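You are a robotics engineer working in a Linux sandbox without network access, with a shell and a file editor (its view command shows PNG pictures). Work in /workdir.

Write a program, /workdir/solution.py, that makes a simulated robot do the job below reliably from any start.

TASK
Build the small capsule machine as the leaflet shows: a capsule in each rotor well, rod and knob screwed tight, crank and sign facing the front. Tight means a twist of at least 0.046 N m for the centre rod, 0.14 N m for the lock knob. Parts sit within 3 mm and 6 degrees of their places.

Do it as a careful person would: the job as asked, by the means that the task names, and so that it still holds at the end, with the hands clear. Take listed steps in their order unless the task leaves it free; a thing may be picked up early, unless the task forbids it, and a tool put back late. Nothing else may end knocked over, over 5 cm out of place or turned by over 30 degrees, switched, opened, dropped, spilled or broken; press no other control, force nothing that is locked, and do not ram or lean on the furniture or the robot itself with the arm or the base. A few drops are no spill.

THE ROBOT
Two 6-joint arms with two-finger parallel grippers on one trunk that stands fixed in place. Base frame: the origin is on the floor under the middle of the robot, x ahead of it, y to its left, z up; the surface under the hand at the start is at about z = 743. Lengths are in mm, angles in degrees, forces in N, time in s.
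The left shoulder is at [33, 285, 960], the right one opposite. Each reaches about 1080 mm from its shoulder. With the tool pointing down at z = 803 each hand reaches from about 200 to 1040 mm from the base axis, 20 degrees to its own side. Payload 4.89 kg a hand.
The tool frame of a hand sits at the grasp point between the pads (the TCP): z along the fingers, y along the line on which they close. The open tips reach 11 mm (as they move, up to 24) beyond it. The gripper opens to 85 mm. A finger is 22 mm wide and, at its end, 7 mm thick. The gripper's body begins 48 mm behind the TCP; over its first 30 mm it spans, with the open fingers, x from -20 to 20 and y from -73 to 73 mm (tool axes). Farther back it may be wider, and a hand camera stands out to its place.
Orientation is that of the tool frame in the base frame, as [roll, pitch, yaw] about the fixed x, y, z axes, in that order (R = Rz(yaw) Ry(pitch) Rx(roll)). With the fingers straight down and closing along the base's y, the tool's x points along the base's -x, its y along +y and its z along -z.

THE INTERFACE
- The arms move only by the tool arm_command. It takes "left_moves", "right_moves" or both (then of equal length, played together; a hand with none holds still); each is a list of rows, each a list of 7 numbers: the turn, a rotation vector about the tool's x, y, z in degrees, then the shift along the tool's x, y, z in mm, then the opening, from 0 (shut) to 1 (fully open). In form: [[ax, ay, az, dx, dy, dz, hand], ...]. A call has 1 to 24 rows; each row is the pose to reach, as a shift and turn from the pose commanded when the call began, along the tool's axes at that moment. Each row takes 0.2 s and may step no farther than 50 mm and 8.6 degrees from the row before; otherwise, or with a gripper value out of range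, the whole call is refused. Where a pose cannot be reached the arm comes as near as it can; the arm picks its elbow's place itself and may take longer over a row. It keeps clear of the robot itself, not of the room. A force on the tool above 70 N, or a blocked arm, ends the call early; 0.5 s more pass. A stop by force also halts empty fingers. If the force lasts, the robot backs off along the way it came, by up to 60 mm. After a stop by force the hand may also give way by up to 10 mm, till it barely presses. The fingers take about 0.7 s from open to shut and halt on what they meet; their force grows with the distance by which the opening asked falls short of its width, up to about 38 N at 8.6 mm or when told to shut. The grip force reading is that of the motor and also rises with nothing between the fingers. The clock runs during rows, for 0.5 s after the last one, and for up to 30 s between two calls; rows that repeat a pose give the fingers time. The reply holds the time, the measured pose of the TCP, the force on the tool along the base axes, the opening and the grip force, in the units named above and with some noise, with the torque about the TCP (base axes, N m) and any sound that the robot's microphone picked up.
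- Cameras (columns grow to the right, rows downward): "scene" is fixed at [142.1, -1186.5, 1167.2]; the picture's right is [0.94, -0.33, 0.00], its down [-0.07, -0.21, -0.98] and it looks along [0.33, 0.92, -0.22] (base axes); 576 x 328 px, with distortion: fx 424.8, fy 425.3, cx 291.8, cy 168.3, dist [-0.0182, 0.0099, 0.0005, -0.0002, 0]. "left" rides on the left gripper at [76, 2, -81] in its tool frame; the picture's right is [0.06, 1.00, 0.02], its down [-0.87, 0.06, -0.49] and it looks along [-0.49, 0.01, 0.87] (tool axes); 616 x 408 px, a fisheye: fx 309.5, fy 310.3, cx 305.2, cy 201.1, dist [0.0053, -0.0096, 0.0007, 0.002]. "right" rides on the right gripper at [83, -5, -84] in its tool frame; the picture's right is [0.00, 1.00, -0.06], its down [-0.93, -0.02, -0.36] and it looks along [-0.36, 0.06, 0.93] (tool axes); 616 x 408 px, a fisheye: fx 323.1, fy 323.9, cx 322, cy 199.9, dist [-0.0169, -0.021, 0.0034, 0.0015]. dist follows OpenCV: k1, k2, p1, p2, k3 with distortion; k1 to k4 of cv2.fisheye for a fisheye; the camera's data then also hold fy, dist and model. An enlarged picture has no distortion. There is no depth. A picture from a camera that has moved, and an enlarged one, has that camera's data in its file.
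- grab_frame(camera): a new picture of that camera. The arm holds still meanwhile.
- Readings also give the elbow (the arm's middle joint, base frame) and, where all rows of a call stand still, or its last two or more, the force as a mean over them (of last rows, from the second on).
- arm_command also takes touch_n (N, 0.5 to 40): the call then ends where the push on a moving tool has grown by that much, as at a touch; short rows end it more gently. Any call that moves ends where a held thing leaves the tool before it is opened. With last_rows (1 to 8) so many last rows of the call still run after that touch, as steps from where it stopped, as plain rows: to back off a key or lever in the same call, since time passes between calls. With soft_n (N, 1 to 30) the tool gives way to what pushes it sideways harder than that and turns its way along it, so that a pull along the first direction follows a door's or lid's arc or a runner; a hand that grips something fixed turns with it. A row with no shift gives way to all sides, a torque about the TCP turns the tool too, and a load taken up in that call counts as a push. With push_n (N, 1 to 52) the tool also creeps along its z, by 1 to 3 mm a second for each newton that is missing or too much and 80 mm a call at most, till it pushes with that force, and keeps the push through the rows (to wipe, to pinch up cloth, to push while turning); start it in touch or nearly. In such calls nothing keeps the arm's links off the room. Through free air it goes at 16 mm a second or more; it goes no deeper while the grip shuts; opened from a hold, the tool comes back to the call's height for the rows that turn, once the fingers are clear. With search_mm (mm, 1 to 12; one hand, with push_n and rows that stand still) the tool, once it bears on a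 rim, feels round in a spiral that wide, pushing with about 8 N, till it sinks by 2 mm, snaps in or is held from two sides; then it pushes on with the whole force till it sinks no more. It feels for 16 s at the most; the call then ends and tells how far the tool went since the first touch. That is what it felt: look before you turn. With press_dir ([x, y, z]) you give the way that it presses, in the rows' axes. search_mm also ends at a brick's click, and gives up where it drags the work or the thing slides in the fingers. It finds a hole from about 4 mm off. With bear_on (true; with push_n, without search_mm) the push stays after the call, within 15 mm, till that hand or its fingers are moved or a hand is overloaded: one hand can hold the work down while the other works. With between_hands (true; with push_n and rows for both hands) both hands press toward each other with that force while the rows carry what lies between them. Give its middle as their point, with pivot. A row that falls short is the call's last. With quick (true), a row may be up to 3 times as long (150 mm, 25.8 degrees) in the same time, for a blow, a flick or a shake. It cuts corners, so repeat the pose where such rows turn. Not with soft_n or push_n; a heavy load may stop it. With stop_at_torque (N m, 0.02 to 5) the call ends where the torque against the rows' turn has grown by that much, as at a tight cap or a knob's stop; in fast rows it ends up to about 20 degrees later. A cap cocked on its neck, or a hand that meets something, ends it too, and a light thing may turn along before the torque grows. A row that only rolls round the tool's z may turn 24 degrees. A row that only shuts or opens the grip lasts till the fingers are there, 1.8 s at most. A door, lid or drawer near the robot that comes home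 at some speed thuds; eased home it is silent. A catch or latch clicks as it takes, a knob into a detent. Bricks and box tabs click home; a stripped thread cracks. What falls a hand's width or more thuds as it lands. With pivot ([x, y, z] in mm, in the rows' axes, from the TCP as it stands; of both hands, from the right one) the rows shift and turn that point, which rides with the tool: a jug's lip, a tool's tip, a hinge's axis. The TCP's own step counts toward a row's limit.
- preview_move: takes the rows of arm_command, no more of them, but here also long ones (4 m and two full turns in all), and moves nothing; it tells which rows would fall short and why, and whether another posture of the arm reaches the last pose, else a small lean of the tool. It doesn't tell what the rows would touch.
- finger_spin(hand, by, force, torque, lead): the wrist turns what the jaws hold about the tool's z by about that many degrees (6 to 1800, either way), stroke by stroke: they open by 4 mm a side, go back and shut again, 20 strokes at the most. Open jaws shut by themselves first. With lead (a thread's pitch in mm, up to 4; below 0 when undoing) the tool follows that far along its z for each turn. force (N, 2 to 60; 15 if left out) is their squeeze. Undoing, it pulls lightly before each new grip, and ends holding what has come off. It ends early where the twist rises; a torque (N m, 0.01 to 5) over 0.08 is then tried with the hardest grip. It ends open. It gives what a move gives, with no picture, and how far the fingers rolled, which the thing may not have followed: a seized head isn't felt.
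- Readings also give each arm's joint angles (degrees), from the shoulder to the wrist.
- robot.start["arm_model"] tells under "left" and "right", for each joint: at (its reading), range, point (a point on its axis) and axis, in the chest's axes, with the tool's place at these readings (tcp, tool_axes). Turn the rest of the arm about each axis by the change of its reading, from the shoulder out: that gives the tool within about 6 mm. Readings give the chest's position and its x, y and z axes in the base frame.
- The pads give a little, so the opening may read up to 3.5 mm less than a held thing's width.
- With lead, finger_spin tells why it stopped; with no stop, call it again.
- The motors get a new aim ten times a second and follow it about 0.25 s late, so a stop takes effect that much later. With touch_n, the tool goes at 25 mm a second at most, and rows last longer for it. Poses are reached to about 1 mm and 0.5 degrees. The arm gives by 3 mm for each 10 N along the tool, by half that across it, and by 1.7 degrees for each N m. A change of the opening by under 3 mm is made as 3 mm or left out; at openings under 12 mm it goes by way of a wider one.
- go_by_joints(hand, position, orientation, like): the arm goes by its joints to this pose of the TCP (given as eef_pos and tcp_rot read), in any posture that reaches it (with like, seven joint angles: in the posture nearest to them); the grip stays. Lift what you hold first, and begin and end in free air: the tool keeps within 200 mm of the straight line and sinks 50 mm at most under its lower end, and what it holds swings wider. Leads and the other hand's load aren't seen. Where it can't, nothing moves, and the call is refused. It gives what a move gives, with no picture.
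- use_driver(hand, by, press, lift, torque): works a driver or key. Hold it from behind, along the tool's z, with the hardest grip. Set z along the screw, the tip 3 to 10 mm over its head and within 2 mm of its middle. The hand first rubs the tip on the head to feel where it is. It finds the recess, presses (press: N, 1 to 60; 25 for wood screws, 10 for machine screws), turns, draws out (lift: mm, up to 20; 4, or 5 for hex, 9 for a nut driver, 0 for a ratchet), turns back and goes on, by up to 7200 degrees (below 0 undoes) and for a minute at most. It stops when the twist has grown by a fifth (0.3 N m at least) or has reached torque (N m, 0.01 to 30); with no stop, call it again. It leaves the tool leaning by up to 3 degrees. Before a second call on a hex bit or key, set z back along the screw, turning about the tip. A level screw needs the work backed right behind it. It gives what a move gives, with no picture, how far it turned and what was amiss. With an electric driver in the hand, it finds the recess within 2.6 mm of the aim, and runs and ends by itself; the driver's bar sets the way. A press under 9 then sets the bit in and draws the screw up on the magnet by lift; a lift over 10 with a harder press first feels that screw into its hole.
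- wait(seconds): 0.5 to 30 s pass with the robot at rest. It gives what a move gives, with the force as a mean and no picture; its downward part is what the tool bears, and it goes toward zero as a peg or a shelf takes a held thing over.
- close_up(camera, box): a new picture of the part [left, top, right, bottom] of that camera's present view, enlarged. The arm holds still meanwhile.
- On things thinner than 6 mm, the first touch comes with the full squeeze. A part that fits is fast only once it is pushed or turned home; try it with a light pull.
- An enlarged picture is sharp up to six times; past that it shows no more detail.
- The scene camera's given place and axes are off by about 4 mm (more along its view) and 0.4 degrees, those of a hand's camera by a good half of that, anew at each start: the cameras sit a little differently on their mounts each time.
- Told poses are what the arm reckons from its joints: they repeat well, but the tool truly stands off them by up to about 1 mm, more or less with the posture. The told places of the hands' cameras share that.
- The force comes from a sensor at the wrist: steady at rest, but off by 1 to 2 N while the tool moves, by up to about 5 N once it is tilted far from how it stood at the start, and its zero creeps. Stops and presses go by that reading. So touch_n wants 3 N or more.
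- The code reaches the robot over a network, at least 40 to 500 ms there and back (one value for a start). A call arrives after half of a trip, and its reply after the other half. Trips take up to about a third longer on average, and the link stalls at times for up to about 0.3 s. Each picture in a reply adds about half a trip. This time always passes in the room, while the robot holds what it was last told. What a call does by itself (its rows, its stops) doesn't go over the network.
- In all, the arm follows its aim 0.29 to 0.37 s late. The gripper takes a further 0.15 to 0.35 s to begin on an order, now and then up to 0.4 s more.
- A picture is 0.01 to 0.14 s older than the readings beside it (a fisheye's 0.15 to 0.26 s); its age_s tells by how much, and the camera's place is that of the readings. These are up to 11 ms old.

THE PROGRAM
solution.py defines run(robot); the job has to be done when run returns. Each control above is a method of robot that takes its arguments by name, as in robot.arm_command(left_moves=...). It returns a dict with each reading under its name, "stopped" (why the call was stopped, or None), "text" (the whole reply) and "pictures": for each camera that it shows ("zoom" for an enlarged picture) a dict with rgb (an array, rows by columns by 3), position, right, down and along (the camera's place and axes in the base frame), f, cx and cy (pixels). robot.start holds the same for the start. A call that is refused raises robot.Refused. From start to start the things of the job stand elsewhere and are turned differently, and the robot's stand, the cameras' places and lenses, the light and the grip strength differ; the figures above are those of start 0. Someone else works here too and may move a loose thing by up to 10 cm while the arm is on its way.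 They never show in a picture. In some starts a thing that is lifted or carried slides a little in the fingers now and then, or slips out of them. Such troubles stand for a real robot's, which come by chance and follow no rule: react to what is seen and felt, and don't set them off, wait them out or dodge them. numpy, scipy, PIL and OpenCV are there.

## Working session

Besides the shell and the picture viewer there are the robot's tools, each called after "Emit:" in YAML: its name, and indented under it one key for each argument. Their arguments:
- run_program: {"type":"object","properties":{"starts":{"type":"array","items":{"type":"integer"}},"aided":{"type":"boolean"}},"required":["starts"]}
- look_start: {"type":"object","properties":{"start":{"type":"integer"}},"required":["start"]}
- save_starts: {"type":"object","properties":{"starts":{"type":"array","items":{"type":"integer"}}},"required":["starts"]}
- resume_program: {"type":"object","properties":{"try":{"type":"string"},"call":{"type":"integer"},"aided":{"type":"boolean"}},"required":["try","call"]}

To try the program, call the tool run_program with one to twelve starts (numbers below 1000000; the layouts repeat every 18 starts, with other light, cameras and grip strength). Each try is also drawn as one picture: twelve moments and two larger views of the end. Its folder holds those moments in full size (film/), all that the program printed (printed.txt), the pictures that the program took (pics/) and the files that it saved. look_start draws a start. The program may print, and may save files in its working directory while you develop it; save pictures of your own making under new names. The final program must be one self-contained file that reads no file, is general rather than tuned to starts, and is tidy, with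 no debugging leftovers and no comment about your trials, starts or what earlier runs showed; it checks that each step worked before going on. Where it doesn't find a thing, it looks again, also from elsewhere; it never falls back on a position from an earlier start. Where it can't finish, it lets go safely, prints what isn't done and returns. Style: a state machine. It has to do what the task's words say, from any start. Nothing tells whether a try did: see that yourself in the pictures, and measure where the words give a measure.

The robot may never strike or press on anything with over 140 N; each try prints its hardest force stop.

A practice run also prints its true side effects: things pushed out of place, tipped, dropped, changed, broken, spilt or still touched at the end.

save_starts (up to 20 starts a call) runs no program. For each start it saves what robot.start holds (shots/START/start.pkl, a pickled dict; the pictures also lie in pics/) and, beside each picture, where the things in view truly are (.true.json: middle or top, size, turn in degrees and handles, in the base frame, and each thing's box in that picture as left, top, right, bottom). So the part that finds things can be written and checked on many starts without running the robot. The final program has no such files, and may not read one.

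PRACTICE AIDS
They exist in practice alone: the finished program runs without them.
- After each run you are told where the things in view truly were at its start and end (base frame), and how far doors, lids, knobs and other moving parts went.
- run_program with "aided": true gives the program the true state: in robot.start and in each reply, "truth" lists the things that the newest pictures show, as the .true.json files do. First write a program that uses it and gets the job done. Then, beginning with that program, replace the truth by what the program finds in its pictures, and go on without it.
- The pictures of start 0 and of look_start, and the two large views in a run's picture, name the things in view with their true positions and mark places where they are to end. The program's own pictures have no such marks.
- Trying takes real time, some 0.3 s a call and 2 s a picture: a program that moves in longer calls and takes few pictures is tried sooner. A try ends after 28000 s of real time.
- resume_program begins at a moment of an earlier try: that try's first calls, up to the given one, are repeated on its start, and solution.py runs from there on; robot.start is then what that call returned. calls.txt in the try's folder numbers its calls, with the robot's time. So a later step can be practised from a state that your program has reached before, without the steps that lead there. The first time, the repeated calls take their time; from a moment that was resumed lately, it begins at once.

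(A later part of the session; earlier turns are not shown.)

```bash
cd /workdir && cat src/e_find.py && cat dev/lg.sh dev/ok.py && grep -n -E "scoop" runs/021_start124/log.txt | head -40
```

```text
# ---------------------------------------------------------------- finding things on the table

CELL = 2.5
LAYER = 4.0
TABLE_WIDTH, TABLE_DEPTH = 1290, 700
SKY = 1e5 * Z
CHANCE = 0.2  # the merit that a shape may get where there is no such thing


def likeness(view, colour):
    """How much each pixel looks like a colour."""
    strength, hue = cv2.cartToPolar(view.tint[..., 0], view.tint[..., 1], angleInDegrees=True)
    return (np.clip(3 - 2 * np.abs(wrap(hue - colour.hue)) / colour.leeway, 0, 1)
            * np.clip(1 + np.minimum(strength - colour.least, colour.most - strength) / 8, 0, 1))


class Chart:
    """Several views laid onto level planes over a part of the table."""

    def __init__(self, views, table, low, high):
        self.views, self.table, self.layers = views, table, {}
        ticks = [np.arange(a, b, CELL, dtype=np.float32) for a, b in zip(low[:2], high[:2])]
        self.cells = np.stack(np.meshgrid(*ticks, [table], indexing="ij"), -1)[:, :, 0]

    def laid(self, view, image, height):
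        """The image on the plane at a height, and how much each cell of it counts."""
        knots = self.cells[::4, ::4] + height * Z
        pixels, trust = (cv2.warpAffine(np.float32(values), 4 * np.eye(2, 3), self.cells.shape[1::-1],
                                        borderMode=cv2.BORDER_REPLICATE)
                         for values in (view.pixels(knots), unit(view.eye - knots)[..., 2] ** 6))
        return (cv2.remap(image, pixels, None, cv2.INTER_LINEAR, borderMode=cv2.BORDER_REPLICATE),
                cv2.remap(view.clear, pixels, None, cv2.INTER_NEAREST) * trust)

    def mean(self, laid):
        return sum(image * weight for image, weight in laid) / (0.05 + sum(weight for _, weight in laid))

    def layer(self, index):
        """The edges at one height, as the cosine and the sine of twice their normal's angle."""
        if index not in self.layers:
            laid = []
            for view in self.views:
                image, weight = self.laid(view, view.smooth, index * LAYER)
                yy, xx, xy = slope_products(image)
                laid.append((np.array([xx - yy, 2 * xy]) / (xx + yy + 25 + 4 * view.noise ** 2), weight))
            self.layers[index] = [cv2.GaussianBlur(half, (0, 0), 0.6) for half in self.mean(laid)]
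        return self.layers[index]

    def colour(self, body):
        height, size = 1.3 * body.middle[2] - 0.3 * body.bottom - self.table, int(body.radius / CELL) + 1
        laid = [self.laid(view, likeness(view, COLOURS[body.name]), height) for view in self.views]
        return cv2.blur(self.mean(laid), (size, size))

    def peaks(self, group, allowed, count):
        """The motions over the table that bring a group of bodies to its likeliest places."""
        centre, points, tangents = group[0].middle * (1, 1, 0) + self.table * Z, [], []
        for body in group:
            rows = body.shape.edges(body.local(SKY))
            world, along = body.world(rows[:, :3]), rows[:, 3:] @ body.pose[:3, :3].T
            hidden = [other.hides(world, SKY) for other in group] + [np.abs(along[:, 2]) > 0.95]
            hidden += [world[:, 2] > self.table + 30] * (body.name == "leaflet")
            points.append(world[~np.any(hidden, 0)] - centre)
            tangents.append(along[~np.any(hidden, 0)])
        rows = thinned(np.c_[np.vstack(points), np.vstack(tangents)], 120)
        reach = length(rows[:, :2]).max()
        pad, (height, width) = int(reach / CELL) + 2, allowed.shape
        levels = np.rint(rows[:, 2] / LAYER).astype(int)
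        layers = {level: [np.pad(half, pad) for half in self.layer(level)] for level in set(levels)}
        top, top_angle = np.zeros((2, height, width), np.float32)
        for angle in np.arange(0, 360, np.degrees(1.6 * CELL / reach)):
            score, turned = np.zeros((height, width), np.float32), carry(turn(Z, angle), rows.reshape(-1, 2, 3))
            for (point, tangent), level in zip(turned, levels):
                i, j = pad + np.rint(point[:2] / CELL).astype(int)
                normal = 2 * np.radians(heading(tangent) + 90)
                for half, factor in zip(layers[level], (np.cos(normal), np.sin(normal))):
                    cv2.scaleAdd(half[i:i + height, j:j + width], factor / len(rows), score, score)
            top_angle[score > top], top = angle, np.maximum(top, score)
        top = top * allowed * (0.15 + self.colour(group[0]) if group[0].name in COLOURS else 1)
        motions = []
        while len(motions) < count and top.max() > 0:
            cell = np.unravel_index(top.argmax(), top.shape)
            motions.append(pose(self.cells[cell]) @ turn(Z, top_angle[cell]) @ pose(-centre))
            top[length(self.cells - self.cells[cell]) < 20] = 0
        return motions


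def table_borders(views, table):
    """The edges of the table, where the wood ends: rows of an outward normal and a distance."""
    chart = Chart(views, table, (330, -1200), (1400, 1200))
    steps, wood = [], []
    for view in views:
        tint, weight = chart.laid(view, view.tint, 0)
        seen = cv2.erode(weight, np.ones((7, 7)))[::2, ::2] > 0.003
        typical = np.median(tint[(weight > 0.3) & (length(tint) > 15) & (tint[..., 0] > 0)], 0)
        share = cv2.GaussianBlur(np.clip(tint @ typical / (typical @ typical), 0, 1), (0, 0), 1)
        steps.append((-np.dstack(np.gradient(share))[::2, ::2], seen[..., None]))
        wood.append((length(tint[::2, ::2] - typical) < 0.35 * length(typical), seen))
    steps, wood, cells = chart.mean(steps), chart.mean(wood), chart.cells[::2, ::2]

    def border(angle):
        """How much like the table's edge each line across a direction is, in steps of 5 mm from the base."""
        normal = turn(Z, angle)[:3, 0]
        bins = np.rint(np.maximum(cells @ normal, 0) / 5).astype(int).ravel()
        step = np.convolve(np.bincount(bins, (steps @ normal[:2]).ravel(), 400), (1, 2, 2, 2, 1), "same")
        beyond = np.roll(np.cumsum(np.bincount(bins, wood.ravel(), 400)[::-1])[::-1], -3)
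        return np.where(np.arange(400) > 60, step - beyond / 15, -np.inf)

    def outline(angle):
        far, left, right = (border(angle + side) for side in (0, 90, -90))
        span = TABLE_WIDTH // 5
        sides = left[:span] + right[span:0:-1]
        ahead, aside = 5 * far.argmax(), 5 * sides.argmax()
        normals = [turn(Z, angle + side)[:3, 0] for side in (0, 90, -90, 180)]
        return far.max() + sides.max(), np.c_[normals, (ahead, aside, TABLE_WIDTH - aside, TABLE_DEPTH - ahead)]

    return best(map(outline, range(-40, 41)))[1]


def resting(body, tilt, table):
    """The body lying on the table with a tilt about its x."""
    body = body.moved(turn(X, tilt))
    return body.moved(shift(z=table - body.bottom) @ body.pose)


def colour_share(views, patches, screens=()):
    """The share of the visible points of the patches (points, colour) that show their colour."""
    samples = [lookup(likeness(view, colour), view.pixels(points[view.shows(points, screens)]))
               for view in views for points, colour in patches]
    return float(np.concatenate([[0.3] * 3, *samples]).mean())


def merit(views, group, screens):
    """How well edges and colours bear out a group of bodies: about 0.5 where it truly is."""
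    body, screens = group[0], [*group, *screens]
    result = max(edge_support(views, member, np.zeros((1, 3)), 1.5, screens)[0] for member in group)
    if body.name in COLOURS:
        result *= min(1.0, 0.3 + 1.5 * colour_share(views, [(thinned(body.skin, 400), COLOURS[body.name])], screens))
    marks = [replace(body, shape=mark) for mark in TELLTALES.get(body.name, ()) if body.pose[2, 2] < 0.7]
    result *= 0.6 + min((edge_support(views, mark, np.zeros((1, 3)), 1.0, screens)[0] for mark in marks
                         if any(len(view.edges(mark, screens)) >= 12 for view in views)), default=0.4)
    patches = [(member.world(patch.skin(4)), colour) for member in group
               for patch, colour in PATCHES.get(member.name, ())]
    return result * (0.5 + 0.7 * colour_share(views, patches, screens) if patches else 1)


def flips(body, any_face):
    """The motions that lay a resting body on any other face, or only on one on which it looks much the same."""
    pairs = TILTS.get(body.name, ())
    for tilts in [sum(pairs, ())] if any_face else pairs:
        for now, then in itertools.permutations(tilts, 2):
            if abs(wrap(body.tilt - now)) < 10:
                flip = about(body.middle, turn(Z, 180) @ turn(body.pose[:3, 0], then - now))
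                yield shift(z=body.bottom - body.moved(flip @ body.pose).bottom) @ flip


def settle(views, group, screens, reach, tolerance, spread=(0.5, 0, 0, 20), turns=None, flip_odds=0.8, any_face=False):
    """Copies of a resting group with their merits: fitted as it lies and in its look-alike poses.

    Of two faces, the one that has fewer edges to show explains less of the pictures and is rated down.
    """
    body, faces = group[0], []
    centre = body.world((body.shape.solids[0].low + body.shape.solids[0].high) / 2)
    centre[2] = body.bottom
    nudges = turns_about(Z, np.arange(-2, 3) * np.degrees(1.5 * tolerance / body.radius))
    others = [screen for screen in screens if screen not in group]

    def fitted(motion):
        copies = [member.moved(motion @ member.pose) for member in group]
        freedom = Freedom(dict.fromkeys(copies, pose(centre)), (reach, reach, *spread))
        search(views, copies, freedom, nudges, grid(reach, tolerance / 1.3), others, tolerance, tries=2)
        return merit(views, copies, others), copies[0]

    for flip in (np.eye(4), *flips(body, any_face)):
        tipped = abs(body.pose[2, 2]) > 0.99 > abs((flip @ body.pose)[2, 2])
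        angles = range(0, 360, 20) if tipped else turns or LOOK_ALIKE.get(body.name, (0,))
        rated = [fitted(about(centre, turn(Z, angle)) @ flip) for angle in angles]
        faces.append((1 + sum(len(view.edges(best(rated)[1], others)) for view in views), rated))
    most = max(count for count, _ in faces)
    return [((flip_odds if face else 1) * min(rating, CHANCE + (rating - CHANCE) * count / most), candidate)
            for face, (count, rated) in enumerate(faces) for rating, candidate in rated]


def best(rated):
    return max(rated, key=lambda entry: entry[0], default=(0.0, None))


class Finder:
    """Finds the things on the table in a set of views."""

    def __init__(self, views, room):
        self.views, self.room = views, room
        far, left, right, near = room.borders[:, :3] * room.borders[:, 3:]
        corners = [end + side for end in (far, near) for side in (left, right)]
        self.chart = Chart(views, room.table, np.min(corners, 0) - 50 * X, np.max(corners, 0))

    def footprint(self, thing):
        local = thing.local(self.chart.cells + (thing.middle[2] - self.room.table) * Z)
        return ((local > thing.shape.low) & (local < thing.shape.high)).all(-1)

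    def free_cells(self):
        cells = self.chart.cells
        allowed = (cells @ self.room.borders[:, :3].T < self.room.borders[:, 3] - (0, 0, 15, 5)).all(-1)
        for thing in self.room.things:
            if thing.name == "leaflet":
                local = thing.local(cells)
                allowed &= (np.abs(local[..., 0]) > thing.shape.high[0]) | (local[..., 1] < 0)
            else:
                allowed &= ~self.footprint(thing)
        return allowed

    def views_of(self, body):
        views = [view for view in self.views if view.shows(thinned(body.skin, 30), self.room.things).mean() > 0.4]
        return sorted(views, key=lambda view: view.grain(body.middle))[:4]

    def rate(self, group, *settings):
        return best(settle(self.views_of(group[0]), group, self.room.things, *(settings or (5.0, 2.0))))

    def within(self, cells, group, count, *settings):
        return [self.rate([body.moved(motion @ body.pose) for body in group], *settings)
                for motion in self.chart.peaks(group, cells, count)]

    def lying(self, model, cells, height, count):
        """Where the model may lie on a level top, rated by the edges that no known thing accounts for."""
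        screens = self.room.things + [replace(thing, shape=Wireframe(thing.shape)) for thing in self.room.things]
        return [(min(rating, merit(self.views_of(body), [body], screens)) * (0.85 if rank else 1), body)
                for rank, tilts in enumerate(TILTS.get(model.name, [(0,)]))
                for rating, body in self.within(cells, [resting(model, tilts[0], height)], count)]

    def add(self, name, count, lost=False, seats=()):
        """Add up to so many things of a kind to the room; one that was lost may also lie on another or on a seat."""
        room, (holder, places) = self.room, HOLDERS.get(name, ("", ()))
        model = Body(SHAPES[name], np.eye(4), room.scale, name)
        wanted = len(room.named(name)) + count
        slots = [thing.pose @ pose(np.array(place) * thing.scale) for thing in room.named(holder) for place in places]
        rated = [self.rate([model.moved(slot)], 3.0, 2.0) for slot in (*slots, *seats)]
        likely = [body for _, body in rated]

        def promise(entry):
            rating, body = entry
            misses = sum(miss.name == name and length(miss.middle - body.middle) < 20
                         and abs(miss.pose[2, 2] - body.pose[2, 2]) < 0.3 for miss in room.misses)
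            return rating * 0.6 ** misses * (1.25 if body in likely else 1)

        def accept(least):
            for rating, body in sorted(rated, key=promise, reverse=True):
                known = room.named(name)
                if rating > least and len(known) < wanted and all(length(body.middle - k.middle) > 20 for k in known):
                    room.things.append(body)
            return len(room.named(name)) == wanted

        least = 0.17 if name == "rod" else 0.25
        if lost or not accept(least):
            rated += self.lying(model, self.free_cells(), room.table, count + 1 + 2 * lost)
            for thing in [thing for thing in room.things if lost and thing.name in TOPS]:
                rated += self.lying(model, self.footprint(thing), thing.world(TOPS[thing.name] * Z)[2], 1)
            accept(least)
        log('find', name, sorted((round(m, 2), round(b.tilt), round(b.bottom - room.table)) for m, b in rated)[::-1][:count + 3])  #D

    def leaflet(self):
        model, rated = resting(Body(SHAPES["leaflet"], np.eye(4), 1.0, "leaflet"), -25, self.room.table), []
        for motion in self.chart.peaks([model], self.free_cells(), 12):
            body = model.moved(motion @ model.pose)
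            if body.pose[0, 1] < 0:
                body.pose = about(body.pose[:3, 3], turn(Z, 180)) @ body.pose
            if colour_share(self.views, [(thinned(body.skin, 400), TEAL)]) > 0.01:
                freedom = Freedom({body: pose(body.pose[:3, 3])}, (30, 30, 3, 0, 0, 5, 0.1))
                guesses = [np.r_[np.zeros(6), growth] for growth in np.arange(-0.1, 0.07, 0.02)]
                offsets = np.outer(np.arange(-40, 41, 4), body.pose[:3, 0])
                search(self.views, [body], freedom, guesses, offsets, tolerance=6.0, tries=1)
                rated.append((merit(self.views, [body], ()), body))
        return best(rated)
#!/bin/bash
# lg.sh RUN FROM TO : compact log
awk -v a=${2:-0} -v b=${3:-9999} '$1+0>=a && $1+0<=b' /workdir/runs/$1*/log.txt | grep -v "r -- " | sed -E 's/^ *([0-9]+) +[0-9]+s +[0-9]+r +/\1 /; s/-0\.00/0/g; s/0\.00/0/g; s/(0\.[0-9][0-9])0/\1/g; s/([ :\[-])0\./\1./g' | cut -c1-${4:-200}
"""ok.py RUNPREFIX: troubles and twist per run"""
import sys,glob,re
for d in sorted(glob.glob(f'/workdir/runs/{sys.argv[1]}*')):
    L=open(d+'/log.txt').read().split('\n'); out=[]
    for i,l in enumerate(L):
        w=l.split()
        if 'TROUBLE' in l or ' search ' in l or 'heard: thud' in l or 'crack' in l or 'Traceback' in l: out.append(w[0]+' '+' '.join(w[3:])[:70])
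        if ' plan ' in l and ' seat ' not in l: out.append(w[0]+' move '+w[4])
    tw=[]; prev=None
    for l in L:
        if re.search(r'r twist ',l): prev=l.split()[4]
        elif 'RELEASE' in l and prev: tw.append(prev); prev=None
    hov=min((max(float(x) for x in re.search(r'hover \((.*?)\)',l)[1].split()),l.split()[0]) for l in L if 'r hover' in l)
    sh=min((float(re.search(r'\) (\S+)',l)[1]),l.split()[0]) for l in L if 'r hover' in l)
    se=min((float(l.split()[5]),l.split()[4]) for l in L if 'SEATED' in l)
    print(d[-8:],'tw',tw,'hov',hov,sh,'seat',se,'|',' | '.join(out),'|',L[-2].split('r ',1)[1][:60])
10: 36    71s  116r find scoop ((0.560 0 1) (0.270 0 1))
20: 36    71s  157r things leaflet:850,76,139/-86 cover:633,-559,11/69 rotor:460,54,15/119 scoop:604,-140,12/137 guard:396,231,10/33 capsule_holder:636,106,8/93 sign_holder:402,-416,10/-118 capsule:633,172,21/70 capsule:635,136,22/78 capsule:637,100,21/93 capsule:639,64,22/91 knob:503,185,10/95 hopper:593,-322,40/29 plate:424,-285,10/-14 sign:384,-452,30/62 rod:641,29,49/96
40: 58   142s  225r -- PLAN scoop
41: 58   142s  225r plan scoop right seat 2.0 71.6 [0.00 -9.65 1.24]
42: 58   142s  225r -- APPROACH scoop
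44: 61   150s  231r -- GRIP scoop
46: 65   158s  238r -- CARRY scoop
47: 67   168s  250r -- ALIGN scoop
52: 72   171s  262r -- INSERT scoop
54: 73   178s  269r -- RELEASE scoop
55: 75   181s  271r -- PUSH_HOME scoop
57: 79   191s  279r -- CHECK scoop
59: 81   191s  281r SEATED scoop 0.536 0.453 [-4.55 0.51 -2.07 -0.00 0.00 0.00]
60: 81   191s  281r TROUBLE the scoop is not on its seat
61: 81   191s  281r -- RECOVER scoop
62: 81   191s  281r -- SURVEY scoop
64: 97   214s  308r -- INVENTORY scoop
75: 97   214s  333r find scoop ((0.060 0 0) (0.040 0 15) (0.040 0 0) (0.040 -180 10))
77: 97   214s  333r -- SURVEY scoop
79:113   263s  376r -- INVENTORY scoop
90:113   263s  402r find scoop ((0.070 -180 0) (0.060 180 17) (0.050 0 0) (0.040 0 11))
92:113   263s  403r -- PLAN scoop
93:113   263s  403r -- SURVEY scoop
95:129   314s  444r -- INVENTORY scoop
106:129   314s  466r find scoop ((0.060 0 80) (0.050 0 15) (0.050 0 0) (0.040 0 0))
108:129   314s  467r -- PLAN scoop
109:129   314s  467r -- SURVEY scoop
111:145   360s  503r -- INVENTORY scoop
122:145   360s  528r find scoop ((0.060 0 0) (0.050 0 14) (0.040 -180 10) (0.030 180 0))
124:145   360s  528r -- PLAN scoop
125:145   360s  528r -- SURVEY scoop
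127:161   409s  571r -- INVENTORY scoop
138:161   409s  596r find scoop ((0.070 0 0) (0.060 -180 17) (0.050 0 1) (0.040 0 12))
140:161   409s  596r -- PLAN scoop
141:161   409s  596r -- SURVEY scoop
143:177   460s  642r -- INVENTORY scoop
154:177   460s  666r find scoop ((0.060 0 81) (0.050 0 15) (0.050 0 0) (0.040 0 12))
156:177   460s  666r -- PLAN scoop
157:177   460s  666r -- SURVEY scoop
159:193   507s  709r -- INVENTORY scoop
```

```bash
cd /workdir && cat src/f_room.py
```

```text
# ---------------------------------------------------------------- free space

def ball_gap(a, b):
    return (length(a[:, None, :3] - b[:, :3]) - a[:, None, 3] - b[:, 3]).min()


def hand_balls(hand, tool):
    centres = [(0, 0, -10), (0, 0, -65), (0, 0, -140), hand.told_mount[:3, 3] + (6, 0, -16)]
    return np.c_[carry(tool, centres), (62, 75, 45, 32)]


ARM_MARGIN = 25.0


class Room:
    """The table, the things on it, and the ways that are free among them."""

    def __init__(self, hands, table):
        self.hands, self.table, self.scale, self.things = hands, table, 1.0, []
        self.machine = {}  # the things that are built so far, with their poses in the housing's frame
        self.borders = None  # far, left, right and near; walls stand at the first two
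        self.misses = []  # things that a close look did not bear out

    def named(self, name):
        return [thing for thing in self.things if thing.name == name]

    def loose(self, name):
        return [thing for thing in self.named(name) if thing not in self.machine]

    def built(self, name):
        return [body for body in self.machine if body.name == name]

    def but(self, changes):
        """A copy of the room with some things replaced by others, or gone where the other is None."""
        room = copy.copy(self)
        room.things = [changes.get(thing, thing) for thing in self.things if changes.get(thing, thing)]
        room.machine = {changes.get(body, body): seat for body, seat in self.machine.items()}
        return room

    def cloud(self, *left_out):
        """Points on all things but those left out; the machine counts as one thing."""
        if any(thing in self.machine for thing in left_out):
            left_out += tuple(self.machine)
        return np.vstack([np.zeros((0, 3))] + [thing.skin for thing in self.things if thing not in left_out])

    def gap(self, hand, tool, width, cloud, load=None):
        """The least distance from the hand, its arm and its load to the points, the walls and the table."""
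        body, links = hand.body(tool, width), hand.links(tool)
        corners = body.world([corner for s in body.shape.solids for corner in itertools.product(*zip(s.low, s.high))])
        balls, walls = np.vstack(links[1:]), self.borders[:2]
        gaps = [body.distance(cloud, 30), 2 + 2 * (corners[:, 2].min() - self.table),
                (walls[:, 3] - balls[:, :3] @ walls[:, :3].T - balls[:, 3:]).min() - 15,
                (walls[:, 3] - corners @ walls[:, :3].T).min() - 15,
                (balls[:, 2] - balls[:, 3]).min() - self.table - 10,
                2 * ball_gap(hand_balls(hand, tool)[1:], np.vstack(links[:2]))]
        high = cloud[cloud[:, 2] > (balls[:, 2] - balls[:, 3]).min() - 40]
        if len(high):
            gaps.append(ball_gap(balls, np.c_[high[::3], np.full(len(high[::3]), 10)]))
        if load is not None:
            gaps += [load.distance(cloud, 30), load.bottom - self.table]
        return min(gaps)

    def arm_gap(self, hand, tool, other_tool=None):
        other = hand.other
        other_tool = other.pose if other_tool is None else other_tool
        return ball_gap(np.vstack([*hand.links(tool), hand_balls(hand, tool)]),
                        np.vstack([*other.links(other_tool), hand_balls(other, other_tool)]))

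    def allows(self, hand, tool, width, cloud, margin):
        return hand.reaches(tool, reserve=8) and self.gap(hand, tool, width, cloud) > margin

    def route(self, hand, goal):
        """The corners of the lowest free way to the goal, or None."""
        start, cloud, width = hand.aim, self.cloud(hand.load), max(hand.width, hand.opening)

        def gaps(tool):
            load = hand.load and hand.load.moved(tool @ hand.hold)
            return np.array([self.gap(hand, tool, width, cloud, load), self.arm_gap(hand, tool)])

        ends = [(tool[:3, 3], gaps(tool) - 1.5) for tool in (start, goal)]

        def passes(tool, margin):
            needed = np.min([gap + margin / 70 * length(tool[:3, 3] - end) for end, gap in ends]
                            + [(margin, ARM_MARGIN)], 0)
            near_end = min(length(tool[:3, 3] - end) for end, _ in ends) < 30
            return (near_end or hand.reaches(tool, reserve=-9)) and (gaps(tool) > needed).all()

        def corner(tool, height, pull):
            return pose(unit((hand.base - tool[:3, 3]) * (1, 1, 0)) * pull + Z * max(0.0, height - tool[2, 3])) @ tool

        ways, top = [[goal]], max(start[2, 3], goal[2, 3])
        for pull, rise in itertools.product((0, -100, 90, -220, 200), (15, 50, 100, 160, 230, 300)):
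            ways.append([corner(start, top + rise, pull), corner(goal, top + rise, pull), goal])
            if pull:
                ways.append([shift(z=30) @ start, *ways[-1][:2], shift(z=30) @ goal, goal])
        for tool, lean in itertools.product((start, goal), (45, 90)):
            outward = turn(Z, heading(tool[:3, 3] - hand.base)) @ turn(Y, -lean) @ POINTING_DOWN
            ways.append([hand.rolled(pose(tool[:3, 3]) @ outward, hand.roll(tool)), goal])
        for margin, way in itertools.product((20, 8, 2), ways):
            if all(passes(tool, margin) for a, b in zip([start] + way, way) for tool in hand.path(a, b, 25, 12)):
                return way
        return None

    def places(self, body, count):
        """Poses in which the body could rest clear of the other things: roomy spots near the middle come first."""
        spots = grid(450, 20) + (600, 0, self.table)
        foot = np.r_[body.middle[:2], body.bottom if body.pose[2, 2] < 0.99 else body.pose[2, 3]]
        reach = length((body.skin - foot)[:, :2]).max()
        space = KDTree(self.cloud(body)[:, :2]).query(spots[:, :2])[0] - reach
        inside = (self.borders[:, 3] - spots @ self.borders[:, :3].T - (100, 100, 100, 30)).min(1) - reach
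        cost = length(spots[:, :2] - (540, 0)) - 3 * np.minimum(space, 70)
        cost[(space < 6) | (inside < 0)] = np.inf
        poses = []
        for _ in range(count):
            if np.isfinite(cost.min()):
                spot = spots[cost.argmin()]
                cost[length(spots - spot) < 70] = np.inf
                poses += [pose(spot) @ turn(Z, angle) @ pose(-foot) @ body.pose
                          for angle in sorted(range(-150, 181, 30), key=abs)]
        return poses

    def first_allowed(self, hand, tools):
        cloud = self.cloud(hand.load)
        return next((tool for tool in tools if self.allows(hand, tool, FULL_WIDTH, cloud, 25)), None)

    def parking(self, hand):
        tools = [hand.rolled(pose((hand.base[0] + 320, aside * hand.base[1], self.table + 330)) @ POINTING_DOWN, 0)
                 for aside in np.arange(1.0, 0.1, -0.1)]
        tool = self.first_allowed(hand, tools)
        return tools[-1] if tool is None else tool

    def viewpoints(self, hand, target, cost, distances, dips, keep_from=()):
        """The free tool poses from which the camera sees the target, by their cost(azimuth, dip, distance)."""
        cloud, outward = self.cloud(), heading(target - hand.base)
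        options = itertools.product(outward + np.arange(-150, 151, 15), dips, distances)
        for azimuth, dip, distance in sorted(options, key=lambda o: cost(*o) + abs(o[0] - outward) / 200):
            tool = hand.looking(target, distance, azimuth, dip)
            eye = (tool @ hand.mount)[:3, 3]
            if (self.allows(hand, tool, FULL_WIDTH, cloud, 25)
                    and not any(leaflet.hides(target[None], eye)[0] for leaflet in self.named("leaflet"))
                    and all(self.arm_gap(hand, tool, other) > ARM_MARGIN + 20 for other in keep_from)):
                yield tool


# ---------------------------------------------------------------- planning

BACK_OFF = 55.0
STAND_OFF = 140.0
LIFT = 35.0
SET_DOWN = np.array([LIFT * Z, 10 * Z, 0 * Z])
MARGINS = (8.0, 3.0, 0.7)


@dataclass
class Plan:
    """How one hand takes a part and where it brings it: to its seat on a base, to the other hand or to the table."""

    part: Body
    hand: Hand
    grasp: Grasp
    opening: float = 0.0
    base: Body = None
    seat: np.ndarray = None
    way: np.ndarray = None
    onward: "Plan" = None  # the plan of the hand that takes the part over

    def tool(self, at):
        """The tool's pose with the part at a pose."""
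        return at @ inverse(self.hold)

    def hold(self):
        return self.grasp.hold(self.part.scale)

    @property
    def width(self):
        return self.grasp.width * self.part.scale

    def stations(self):
        """The part's poses along its way in."""
        origin = self.base.pose if self.base else np.eye(4)
        return [origin @ pose(offset) @ self.seat for offset in self.way]


def first(options):
    return next((option for option in options if option is not None), None)


def free_seats(room, step):
    """The part that the step builds on, and the places on it that are still empty."""
    base = room.built(step.base)[0]
    taken = [base.local(body.pose[:3, 3]) for body in room.built(step.part)]
    return base, [np.array(seat) * room.scale for seat in step.seats if all(length(seat - t) > 10 for t in taken)]


def fitting_grasps(step):
    """The grasps with which a part can be fitted: screws are held along their axis."""
    return [grasp for grasp in GRASPS[step.part] if grasp.tips[2, 2] < (-0.999 if step.torque else -0.7)]


def takings(room, part, margin, goal, hands=None, grasps=None):
    """The ways in which the fingers get round the part, the handiest for bringing it to a goal first."""
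    cloud, skin, parked = room.cloud(part), part.skin, {hand: room.parking(hand.other) for hand in room.hands}
    plans = [Plan(part, hand, grasp) for hand in hands or room.hands for grasp in grasps or GRASPS[part.name]]

    def cost(plan):
        take, put, hand = plan.tool(part.pose), plan.tool(goal), plan.hand
        return plan.grasp.cost + 4 * hand.stretch(take) + 2 * hand.stretch(put) ** 4 + abs(hand.roll(take)) / 150

    for plan in sorted((plan for plan in plans if plan.tool(part.pose)[2, 2] < 0.4), key=cost):
        tool = plan.tool(part.pose)
        poses = [tool @ shift(z=-back) for back in (0, BACK_OFF / 2, BACK_OFF)] + [shift(z=LIFT) @ tool]
        opening = first(width for width in np.minimum(FULL_WIDTH, (plan.width + 18, plan.width + 10))
                        if all(room.allows(plan.hand, p, width, cloud, margin) for p in poses)
                        and plan.hand.body(tool, width).distance(skin) > 0.7)
        if opening and all(room.arm_gap(plan.hand, shift(z=up) @ tool, parked[plan.hand]) > 15 for up in (0, 130)):
            yield replace(plan, opening=opening)


def putting(room, plan, seats, margin, spare=0.0):
    """The plan with the first seat that the hand gets to, cut short by up to the spare length where it would touch."""
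    hand, part, back = plan.hand, plan.part, unit(plan.way[-2] - plan.way[-1])
    cloud, others = room.cloud(part), room.cloud(part, plan.base)
    for seat, short in itertools.product(seats, np.arange(0, spare + 0.1, 2)):
        cut = replace(plan, seat=seat, way=np.vstack([plan.way[:-1], plan.way[-1] + short * back]))
        tools = [plan.tool(station) for station in cut.stations()[::-1]]
        tools.append(tools[0] @ shift(z=-LIFT))
        if (all(hand.reaches(tool, reserve=8) for tool in tools)
                and all(room.gap(hand, tool, plan.width + extra, cloud) > 0.7 for tool in tools for extra in (9, 0))
                and all(hand.body(tool, plan.width + 9).distance(others) > margin for tool in tools)
                and all(part.moved(station).distance(others) > margin for station in cut.stations())):
            return cut
    return None


def seating(room, plan, step, margin, roll=0.0, count=None):
    """The plan with a free seat of the step, tried in the order in which the hand's roll is nearest, or None."""
    base, places = free_seats(room, step)
    plan = replace(plan, base=base, way=np.array(step.way) * plan.part.scale)
    seats = sorted((pose(place) @ turn(Z, angle) for place in places for angle in step.turns),
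                   key=lambda seat: abs(plan.hand.roll(plan.tool(base.pose @ seat)) - roll))
    return putting(room, plan, seats[:count], margin, step.spare)


def fitting(room, part, step, margins=MARGINS):
    """The handiest plan that brings the part straight to a seat, or None."""
    base, places = free_seats(room, step)
    return first(seating(room, plan, step, margin, 0.7 * plan.hand.roll(plan.tool(part.pose))) for margin in margins
                 for plan in takings(room, part, margin, base.pose @ pose(places[0]), grasps=fitting_grasps(step)))


def can_fit(room, part, step, margin):
    """Whether a hand could bring the part in, however it had taken it."""
    return any(seating(room, Plan(part, hand, grasp), step, margin, count=1)
               for hand in room.hands for grasp in fitting_grasps(step))


def shiftings(room, body, count, margins=MARGINS):
    """Plans that put the body down at other places on the table, one for each place."""
    plans = next(filter(None, (list(takings(room, body, margin, body.pose)) for margin in margins)), [])
    plans = [plan for hand in room.hands for plan in [plan for plan in plans if plan.hand is hand][:6]]
    for place in room.places(body, count) if plans else ():
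        if plan := first(putting(room, replace(plan, way=SET_DOWN), [place], 5.0) for plan in plans):
            yield plan


def meeting(room, plan, offers):
    """The plan with the easiest pose in the air at which the other hand takes the part over by one of the offers."""
    giver, options, cloud = plan.hand, [], room.cloud(plan.part)
    across = unit((giver.other.base - giver.base) * (1, 1, 0))

    def strain(hand, tool):
        sideways = tool[:3, 2] @ hand.wrist_axes(tool)[1]
        return (tool[2, 2] + 1) ** 2 + 2 * sideways ** 4 + (hand.roll(tool) / 250) ** 2 + (hand.stretch(tool) - 0.6) ** 2

    for azimuth, dip, roll in itertools.product(range(-45, 46, 15), (-20, 0, 22, 45, 67), range(0, 360, 30)):
        axes = turn(Z, heading(across) + azimuth) @ turn(Y, dip - 90) @ POINTING_DOWN @ turn(Z, roll)
        for offer in offers:
            along = offer.tool(axes @ plan.hold)[:3, 2]
            for ahead in (500, 600, 700) if along[2] < 0.36 and along @ across < 0.1 else ():
                at = shift(ahead, 0, room.table + 320) @ axes @ plan.hold
                if all(p.hand.reaches(p.tool(at) @ shift(z=-STAND_OFF), reserve=22) for p in (plan, offer)):
                    options.append((sum(strain(p.hand, p.tool(at)) for p in (plan, offer)), at, offer))
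    for _, at, offer in sorted(options, key=lambda option: option[0]):
        if all(room.allows(p.hand, p.tool(at) @ shift(z=-back), p.opening, cloud, 20)
               and room.arm_gap(p.hand, p.tool(at) @ shift(z=-STAND_OFF), q.tool(at)) > 10
               for p, q in ((plan, offer), (offer, plan)) for back in (STAND_OFF, 0)):
            return replace(plan, seat=at, way=np.zeros((1, 3)), onward=offer)
    return None


def handing_over(room, part, step):
    """A plan in which one hand takes the part as it lies and the other takes it over and fits it, or None."""
    offers = [Plan(part, hand, grasp, min(FULL_WIDTH, grasp.width * part.scale + 18))
              for hand in room.hands for grasp in fitting_grasps(step)]
    offers = list(filter(None, (seating(room, offer, step, MARGINS[-1], count=4) for offer in offers)))
    for plan in (plan for margin in MARGINS for hand in room.hands
                 for plan in itertools.islice(takings(room, part, margin, part.pose, [hand]), 3)):
        giver = np.vstack([plan.hand.body(plan.tool(part.pose), plan.width + extra).skin for extra in (0, 9)])
        gaps = [(min(offer.hand.body(offer.tool(part.pose), width).distance(giver, 10)
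                     for width in (offer.width, offer.opening)), offer) for offer in offers if offer.hand is not plan.hand]
        if plan := meeting(room, plan, [offer for gap, offer in gaps if gap > max(1.5, 0.7 * best(gaps)[0])][:6]):
            return plan
    return None


def awkwardness(room, steps, most):
    """How much moving about the steps would need before their parts can go in, counted up to the most."""
    count = 0
    for step in steps:
        part = first(room.loose(step.part))
        if count < most and part and room.built(step.base) and not room.built(step.part):
            if step.part not in ("capsule", "guard"):
                if not can_fit(room, part, step, 12.0):
                    count += 9
                elif not fitting(room, part, step, margins=(3.0,)):
                    count += {"knob": 0, "plate": 2, "rod": 3, "sign": 3}.get(step.part, 1)
            base, places = free_seats(room, step)
            seated = part.moved(base.pose @ pose(places[0]))
            room = room.but({part: seated})
            room.machine[seated] = None
    return count


def housing_move(room, steps):
    """A plan that stands the housing where the rest of the job is handier, or None."""
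    handiest, least = None, awkwardness(room, steps, 30)
    log('awkward', least)  #D
    for plan in shiftings(room, room.built("housing")[0], 5) if least > 1 else ():
        moved = {body: body.moved(plan.seat @ seat) for body, seat in room.machine.items()}
        count = awkwardness(room.but(moved), steps, least)
        if count < least:
            handiest, least = plan, count
            log('  better', count, plan.seat[:2, 3], heading(plan.seat[:3, 0]))  #D
        if least <= 1:
            break
    return handiest


def relay(room, part, step, onward):
    """A plan that puts the part down where the onward planner can deal with it, or None."""
    for plan in shiftings(room, part, 6 if onward is fitting else 2):
        there = part.moved(plan.seat)
        if onward(room.but({part: there}), there, step):
            return plan
    return None


def clearing(room, part, step):
    """A plan that moves another part out of the way of this one, or None."""
    def free(trial):
        return can_fit(trial, part, step, 5.0) and first(takings(trial, part, MARGINS[-1], part.pose))

    def distance(thing):
        return min(length(thing.middle - body.middle) - thing.radius for body in (part, *room.machine))

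    others = [thing for thing in room.things if thing.name in GRASPS and thing not in (part, *room.machine)]
    for thing in sorted(others, key=distance) if not free(room) else ():
        for plan in shiftings(room, thing, 8) if free(room.but({thing: None})) else ():
            if free(room.but({thing: thing.moved(plan.seat)})):
                return plan
    return None


def plans_for(room, steps, may_move_housing):
    """What could be done next toward the first of the steps, the simplest first; None where it cannot."""
    step = steps[0]
    parts = room.loose(step.part)
    if may_move_housing and len(room.machine) == 1:
        yield housing_move(room, steps)
    yield from (fitting(room, part, step) for part in parts)
    yield from (clearing(room, part, step) for part in parts)
    yield from (relay(room, part, step, fitting) for part in parts if part.name not in ("rod", "sign"))
    yield from (handing_over(room, part, step) for part in parts)
    yield from (relay(room, part, step, handing_over) for part in parts)
    if not room.built("rotor"):
        yield housing_move(room, steps)
```

```bash
cd /workdir && dev/lg.sh 021_start124 58 81; echo; grep -h -E "r push " runs/0{18,19,20,21}*/log.txt | awk '{print $5}' | tr '\n' ' '; echo; grep -h -E "SEATED scoop" runs/0{18,19,20,21}*/log.txt | cut -c18-90; sed -n 74,82p runs/021_start124/calls.txt | cut -c1-400
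```

```text
58 machine (1.010 .797) [.13 -.35 -.14 -.04] [-.45 -1.10 -.92]
58 SEATED plate .584 .551 [-.48 .34 .32 .89 -.06 -.07]
58 plan scoop right seat 2.0 71.6 [0 -9.65 1.24]
61 hover (0.611 .411) .938 [-.56 -.68 -.73 0 0 .23]
64 grip 53.2 53.6 [.50 -.24 -.11] [.90 .10 .30]
69 machine (0.804 .708) [-.38 -1.63 1.14 .41] [-1.72 -.20 .22]
69 in hand .671 .519 [-.38 -.69 .81 -.19 .19 -.01]
72 machine (0.946 .60) [-.13 1.11 .69 -.28] [-.84 -1.06 .02]
72 in hand .758 .521 [.05 .63 .44 -.34 -.34 .03]
73 insert .274 [-.49 .27 .25] [-1.70 -.90 .30]
78 push .583
81 machine (0.703 .71) [2.13 5.32 .37 -2.33] [-.61 -1.32 -.54]
81 SEATED scoop .536 .453 [-4.55 .51 -2.07 0 0 0]
81 TROUBLE the scoop is not on its seat

-1.348 -2.0 1.017 -2.4 -2.9 0.471 -2.9 0.583 -3.4 -2.5 -1.464 -1.738 -2.2 -1.113 -3.4 -2.8 -1.902 0.583 -1.480 
SEATED scoop 0.786 0.637 [-0.17 -0.37 -0.63 0.00 -0.00 -0.00]
SEATED scoop 0.951 0.533 [-1.57 0.54 -1.78 0.00 -0.00 0.00]
SEATED scoop 0.872 0.567 [-3.21 1.84 -2.50 0.00 -0.00 0.00]
SEATED scoop 0.769 0.542 [-2.70 -1.13 -2.32 0.00 0.00 -0.00]
SEATED scoop 0.854 0.614 [-0.38 -0.15 -0.99 0.00 -0.00 -0.00]
SEATED scoop 0.910 0.495 [-2.01 0.05 -1.97 0.00 0.00 -0.00]
SEATED scoop 0.925 0.553 [0.34 1.55 -2.26 0.00 0.00 -0.00]
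SEATED scoop 0.840 0.492 [2.93 0.56 -2.28 0.00 -0.00 -0.00]
SEATED scoop 0.751 0.609 [0.44 0.73 -0.45 0.00 -0.00 -0.00]
SEATED scoop 0.937 0.526 [1.97 0.48 -2.21 0.00 -0.00 -0.00]
SEATED scoop 0.817 0.572 [2.03 -0.86 -1.85 -0.00 0.00 0.00]
SEATED scoop 0.764 0.492 [-1.45 0.36 -2.00 0.00 -0.00 0.00]
SEATED scoop 0.641 0.567 [0.15 -0.92 -0.10 -0.00 0.00 -0.00]
SEATED scoop 0.896 0.533 [1.11 0.35 -2.05 0.00 -0.00 -0.00]
SEATED scoop 0.808 0.629 [2.74 -1.58 -1.75 -0.00 0.00 0.00]
SEATED scoop 0.917 0.544 [2.49 -0.18 -2.12 0.00 -0.00 0.00]
SEATED scoop 0.638 0.449 [0.17 0.54 -0.46 -0.00 0.00 -0.00]
SEATED scoop 0.978 0.524 [-1.81 0.80 -2.10 0.00 0.00 0.00]
SEATED scoop 0.780 0.614 [1.97 -0.46 -1.34 -0.00 -0.00 0.00]
SEATED scoop 0.944 0.531 [-2.78 0.25 -2.14 0.00 0.00 0.00]
SEATED scoop 0.896 0.605 [0.73 -1.80 -2.27 -0.00 -0.00 -0.00]
SEATED scoop 0.938 0.531 [2.05 0.47 -2.31 0.00 -0.00 -0.00]
SEATED scoop 0.804 0.621 [-1.30 0.06 -1.13 -0.00 -0.00 0.00]
SEATED scoop 0.395 0.193 [0.90 -0.08 -0.02 0.00 0.00 -0.00]
SEATED scoop 0.340 0.195 [0.07 0.07 -0.27 -0.00 0.00 -0.00]
SEATED scoop 0.687 0.639 [-0.44 0.23 -0.79 -0.00 -0.00 0.00]
SEATED scoop 0.957 0.538 [1.53 0.41 -1.72 0.00 -0.00 -0.00]
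SEATED scoop 0.714 0.636 [-0.62 -0.39 -0.61 0.00 0.00 0.00]
SEATED scoop 0.938 0.548 [0.96 0.85 -2.09 0.00 -0.00 -0.00]
SEATED scoop 0.750 0.358 [-0.03 -0.66 -0.40 -0.00 -0.00 -0.00]
SEATED scoop 0.823 0.462 [3.13 0.17 -2.25 0.00 -0.00 0.00]
SEATED scoop 0.709 0.579 [-0.12 -0.51 -0.52 -0.00 0.00 -0.00]
SEATED scoop 0.776 0.503 [-1.50 -0.10 -1.78 0.00 -0.00 0.00]
SEATED scoop 0.682 0.622 [-0.21 -0.27 -1.00 0.00 -0.00 0.00]
SEATED scoop 0.743 0.487 [0.35 -0.27 -1.26 0.00 0.00 -0.00]
SEATED scoop 0.536 0.453 [-4.55 0.51 -2.07 -0.00 0.00 0.00]
SEATED scoop 0.833 0.617 [-0.13 -0.28 -0.82 0.00 -0.00 -0.00]
SEATED scoop 0.938 0.508 [-1.43 0.38 -1.96 0.00 -0.00 0.00]
74 179.1 s arm_command
75 181.0 s arm_command
76 182.9 s arm_command
77 184.8 s arm_command
78 188.7 s arm_command
79 190.9 s arm_command
80 191.1 s close_up
81 191.2 s close_up
82 196.3 s arm_command
```

```bash
cd /workdir && for d in runs/0{18,19,21}*; do echo "== $d"; grep -E "r (insert|pushed|search) |-- INSERT" $d/log.txt | grep -B2 -A1 -E "r pushed|r search" | cut -c1-4,18-140; done; sed -n 1,200p runs/021_start124/printed.txt | head -20; ls runs/021_start124 | head -40
```

```text
== runs/018_start108
274 -- INSERT knob
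275 insert 3.5 [0.53 -0.22 3.48] [-1.70 1.40 0.60]
276 search 0.579 [-0.36 1.04 0.58 1.19 -0.02 -0.83] [-6.90 5.70 10.20]
315 -- INSERT sign
== runs/018_start109
323 -- INSERT sign
324 insert 9.0 [-0.41 -0.38 9.03] [-0.70 -0.60 -0.40]
325 search 0.125 [0.45 0.94 0.12 0.16 0.02 -1.35] [-2.90 -1.80 7.00]
== runs/018_start110
282 -- INSERT knob
283 insert 3.9 [-0.08 -0.38 3.85] [0.00 0.90 0.80]
284 search 0.550 [-0.64 -2.21 0.55 -0.24 -0.04 -0.79] [4.50 1.50 6.70]
322 -- INSERT sign
== runs/018_start111
282 -- INSERT knob
283 insert 3.0 [0.01 -0.35 3.05] [-0.10 0.70 -0.50]
284 search -1.251 [0.44 -1.52 -1.25 0.16 -0.30 0.18] [-2.20 -2.80 7.30]
323 -- INSERT sign
== runs/018_start112
 62 -- INSERT plate
 63 insert 20.2 [-0.37 0.16 20.20] [0.60 -0.60 0.80]
 64 search -3.3 [1.15 0.25 -3.28 -0.02 -0.97 -0.56] [0.10 -0.80 1.90]
 83 -- INSERT scoop
== runs/018_start113
== runs/019_start114
== runs/019_start115
264 -- INSERT hopper
265 insert 4.7 [0.02 1.04 4.74] [0.60 -0.80 -0.80]
266 search 3.3 [-0.78 2.15 3.25 3.77 0.10 0.93] [-3.80 0.90 8.40]
272 -- INSERT hopper
== runs/019_start116
== runs/019_start117
260 -- INSERT hopper
261 insert 5.2 [-0.53 0.39 5.18] [-0.50 -0.40 0.00]
262 search 2.1 [-0.58 -2.41 2.11 0.09 2.44 3.57] [-2.80 -3.20 9.10]
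280 -- INSERT cover
== runs/019_start118
314 -- INSERT knob
315 insert 3.6 [0.04 -0.16 3.56] [0.30 -0.40 0.40]
316 search 0.959 [0.21 -1.05 0.96 0.00 -0.91 -0.95] [-1.00 -4.40 7.50]
354 -- INSERT sign
355 insert 8.2 [0.00 -0.47 8.23] [0.90 -0.30 -1.50]
356 search 1.316 [-0.25 -0.69 1.32 0.94 0.06 -1.26] [-4.60 6.40 8.10]
== runs/019_start119
263 -- INSERT cover
264 insert 4.9 [0.52 0.27 4.93] [0.10 -0.70 -1.60]
265 search 0.733 [0.09 -0.31 0.73 0.07 -0.41 4.03] [3.30 -5.00 7.60]
283 -- INSERT knob
284 insert 3.2 [-0.16 -0.69 3.16] [-0.70 -0.40 0.60]
285 search -0.539 [1.00 0.26 -0.54 -0.37 0.79 -1.17] [2.50 -5.20 7.70]
337 -- INSERT sign
== runs/021_start120
== runs/021_start121
249 -- INSERT hopper
250 insert 5.0 [-1.49 -0.17 5.02] [-0.10 0.10 -0.10]
251 pushed 4.8 [-1.56 -0.19 4.81 -0.02 0.97 -0.01] [-2.00 1.50 5.20]
252 search 1.538 [-1.25 0.26 1.54 -1.85 -0.75 -4.92] [-1.60 1.80 7.50]
271 -- INSERT cover
== runs/021_start122
175 -- INSERT capsule
176 insert 14.1 [-0.19 0.01 14.08] [0.10 -0.30 1.30]
177 pushed 14.0 [-0.15 -0.02 13.98 -0.10 -0.17 -0.05] [-0.60 -0.10 6.00]
178 search -3.7 [1.49 0.85 -3.73 0.04 0.67 0.45] [-0.30 0.00 1.60]
196 -- INSERT capsule
--
273 -- INSERT cover
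274 insert 6.0 [0.20 0.49 5.99] [0.00 0.00 -0.10]
275 pushed 5.6 [0.60 0.52 5.59 0.80 0.09 -0.05] [-1.20 -0.10 5.10]
276 search 0.193 [1.25 -1.69 0.19 -0.56 -0.21 -0.04] [0.90 -0.80 6.20]
336 -- INSERT knob
== runs/021_start123
251 -- INSERT hopper
252 insert 5.7 [0.62 -0.59 5.73] [-0.40 -0.30 0.60]
253 pushed 5.7 [0.70 -0.78 5.73 -0.01 -0.03 -0.11] [-1.70 -0.90 6.10]
254 search -0.140 [-0.74 -0.73 -0.14 -0.21 -0.03 0.49] [-0.20 -0.60 0.00]
298 -- INSERT cover
299 insert 5.5 [0.13 -0.64 5.48] [-0.60 -0.10 -0.90]
300 pushed 4.8 [0.24 -0.77 4.78 -0.35 -0.39 -0.23] [-0.20 -0.50 4.60]
301 search -0.101 [0.24 1.30 -0.10 1.52 -0.55 -0.63] [-1.50 3.80 6.00]
319 -- INSERT knob
== runs/021_start124
== runs/021_start125
287 -- INSERT knob
288 insert 3.4 [0.19 0.28 3.37] [0.10 1.10 0.10]
289 pushed -1.230 [0.01 0.26 -1.23 0.68 0.38 0.04] [-0.80 1.40 6.80]
337 -- INSERT sign
CHECK: the scoop is not on its seat
Not seen: scoop
Not seen: scoop
Not seen: scoop
Not seen: scoop
Not seen: scoop
Not seen: scoop
Not seen: scoop
Not done: scoop, rotor, rod, capsule, capsule, capsule, capsule, guard, hopper, cover, knob, sign
calls.txt
film
film.png
keep.pkl
log.txt
o042_hover_plate.jpg
o050_work_plate.jpg
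o053_work_plate.jpg
o058_check_plate.jpg
o061_hover_scoop.jpg
o069_work_scoop.jpg
o072_work_scoop.jpg
o081_check_scoop.jpg
pics
printed.txt
solution.py
states.pkl
survey036.jpg
survey097.jpg
survey113.jpg
survey129.jpg
survey145.jpg
survey161.jpg
survey177.jpg
survey193.jpg
```

```bash
cd /workdir && dev/lg.sh 021_start122 330 460 170 | awk '/twist/{printf "%s:%s ", $1, $3; next}{print}'
```

```text
333 machine (0.70 .692) [-.49 .53 -.70 -.68] [-1.11 2.31 1.12]
333 in hand .632 .441 [.67 -.49 .22 .32 -1.33 0]
336 machine (0.678 .757) [-.04 -.07 -.51 -.03] [-1.23 2.65 1.50]
336 in hand .637 .393 [-.27 0 .89 -.26 .25 0]
337 > arm_command (stopped in row 6 (right hand): touch)
337 insert -.106 [.11 -.38 -.11] [-.70 1.90 .40]
338:finger_spin 341:.02 342:00 343:00 344:.02 345:-.01 346:.02 347:00 348:.02 349:finger_spin 352:00 353:-.01 354:.01 355:.01 356:.02 357:.02 358:00 359:00 360 > finger_spin (fingers rolled: 950.0 strokes: 6)
361:finger_spin 364:.03 365:.05 366:.05 367:.03 368:.01 369:.04 370:.04 371:.03 372:finger_spin 375:.02 376:.02 377:.04 378:.02 379:.02 380:.03 381:.01 382:.03 383:finger_spin 387:.02 388:.02 389:.04 390:.05 391:.06 392:.05 393:.05 394:.05 395:.05 396:.08 397:.06 398:.08 399:.08 400:.12 401:.13 402:.16 403:.18 404:.19 405:.10 406:.22 407:.29 408:.30 412 machine (0.707 .659) [-11.55 -3.81 -1.09 -30.26] [-1.07 -.95 -1.27]
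412 SEATED knob .179 .319 [1.65 .31 11.70 .24 -.16 0]
412 TROUBLE the knob is not on its seat
428 housing .419 ([765.33 -30.37 733.09] -126.7 1.000)
428 find capsule holder ((0.63 0 1) (0.49 0 1))
428 find sign holder ((0.55 0 0) (0.42 0 0))
428 find sign ((0.55 0 5) (0.15 0 5))
428 find knob ((0.45 0 185) (0.20 0 174) (0.06 90 17) (0.05 0 18))
428 things leaflet:805,442,139/-83 capsule_holder:639,281,9/-79 sign_holder:646,-261,8/-82 sign:652,-302,31/98 knob:765,-30,196/-82
428 plan knob right seat 00 47.0 [0 0 5.00]
433 hover (0.564 .318 .236 .218 .237 .199 .337 .236 .261 .288 .335 .373 .389 .334 .276 .204 .405 .409 .253 .24) .729 [.08 .68 -.95 0 0 19.20]
436 grip 29.6 29.0 [-.04 .06 -.18] [1.00 .70 .80]
438 machine (0.762 .784) [-.62 .47 -1.28 -.18] [-.35 2.14 .45]
438 in hand .739 .491 [.22 .63 -.92 1.03 -.35 -.01]
439 > arm_command (stopped in row 2 (right hand): touch)
441 machine (0.716 .77) [.16 -.28 -1.03 -1.74] [-.24 2.23 .69]
441 in hand .718 .463 [.02 .03 .29 -.16 .02 0]
442 > arm_command (stopped in row 3 (right hand): touch)
442 insert -6.8 [-.11 .81 -6.76] [1.70 1.20 -.50]
443:finger_spin 446:.27 447:.25 448:.31 449:.31 453 machine (0.725 .815) [-.17 -.06 -1.08 -1.92] [-.42 2.28 .61]
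453 SEATED knob .628 .574 [.29 .73 -.88 .36 -.07 .01]
453 plan sign right seat 00 21.0 [0 0 0]
458 hover (0.556 .05 .44 .051) .623 [.77 .36 -1.48 0 0 .32]
```

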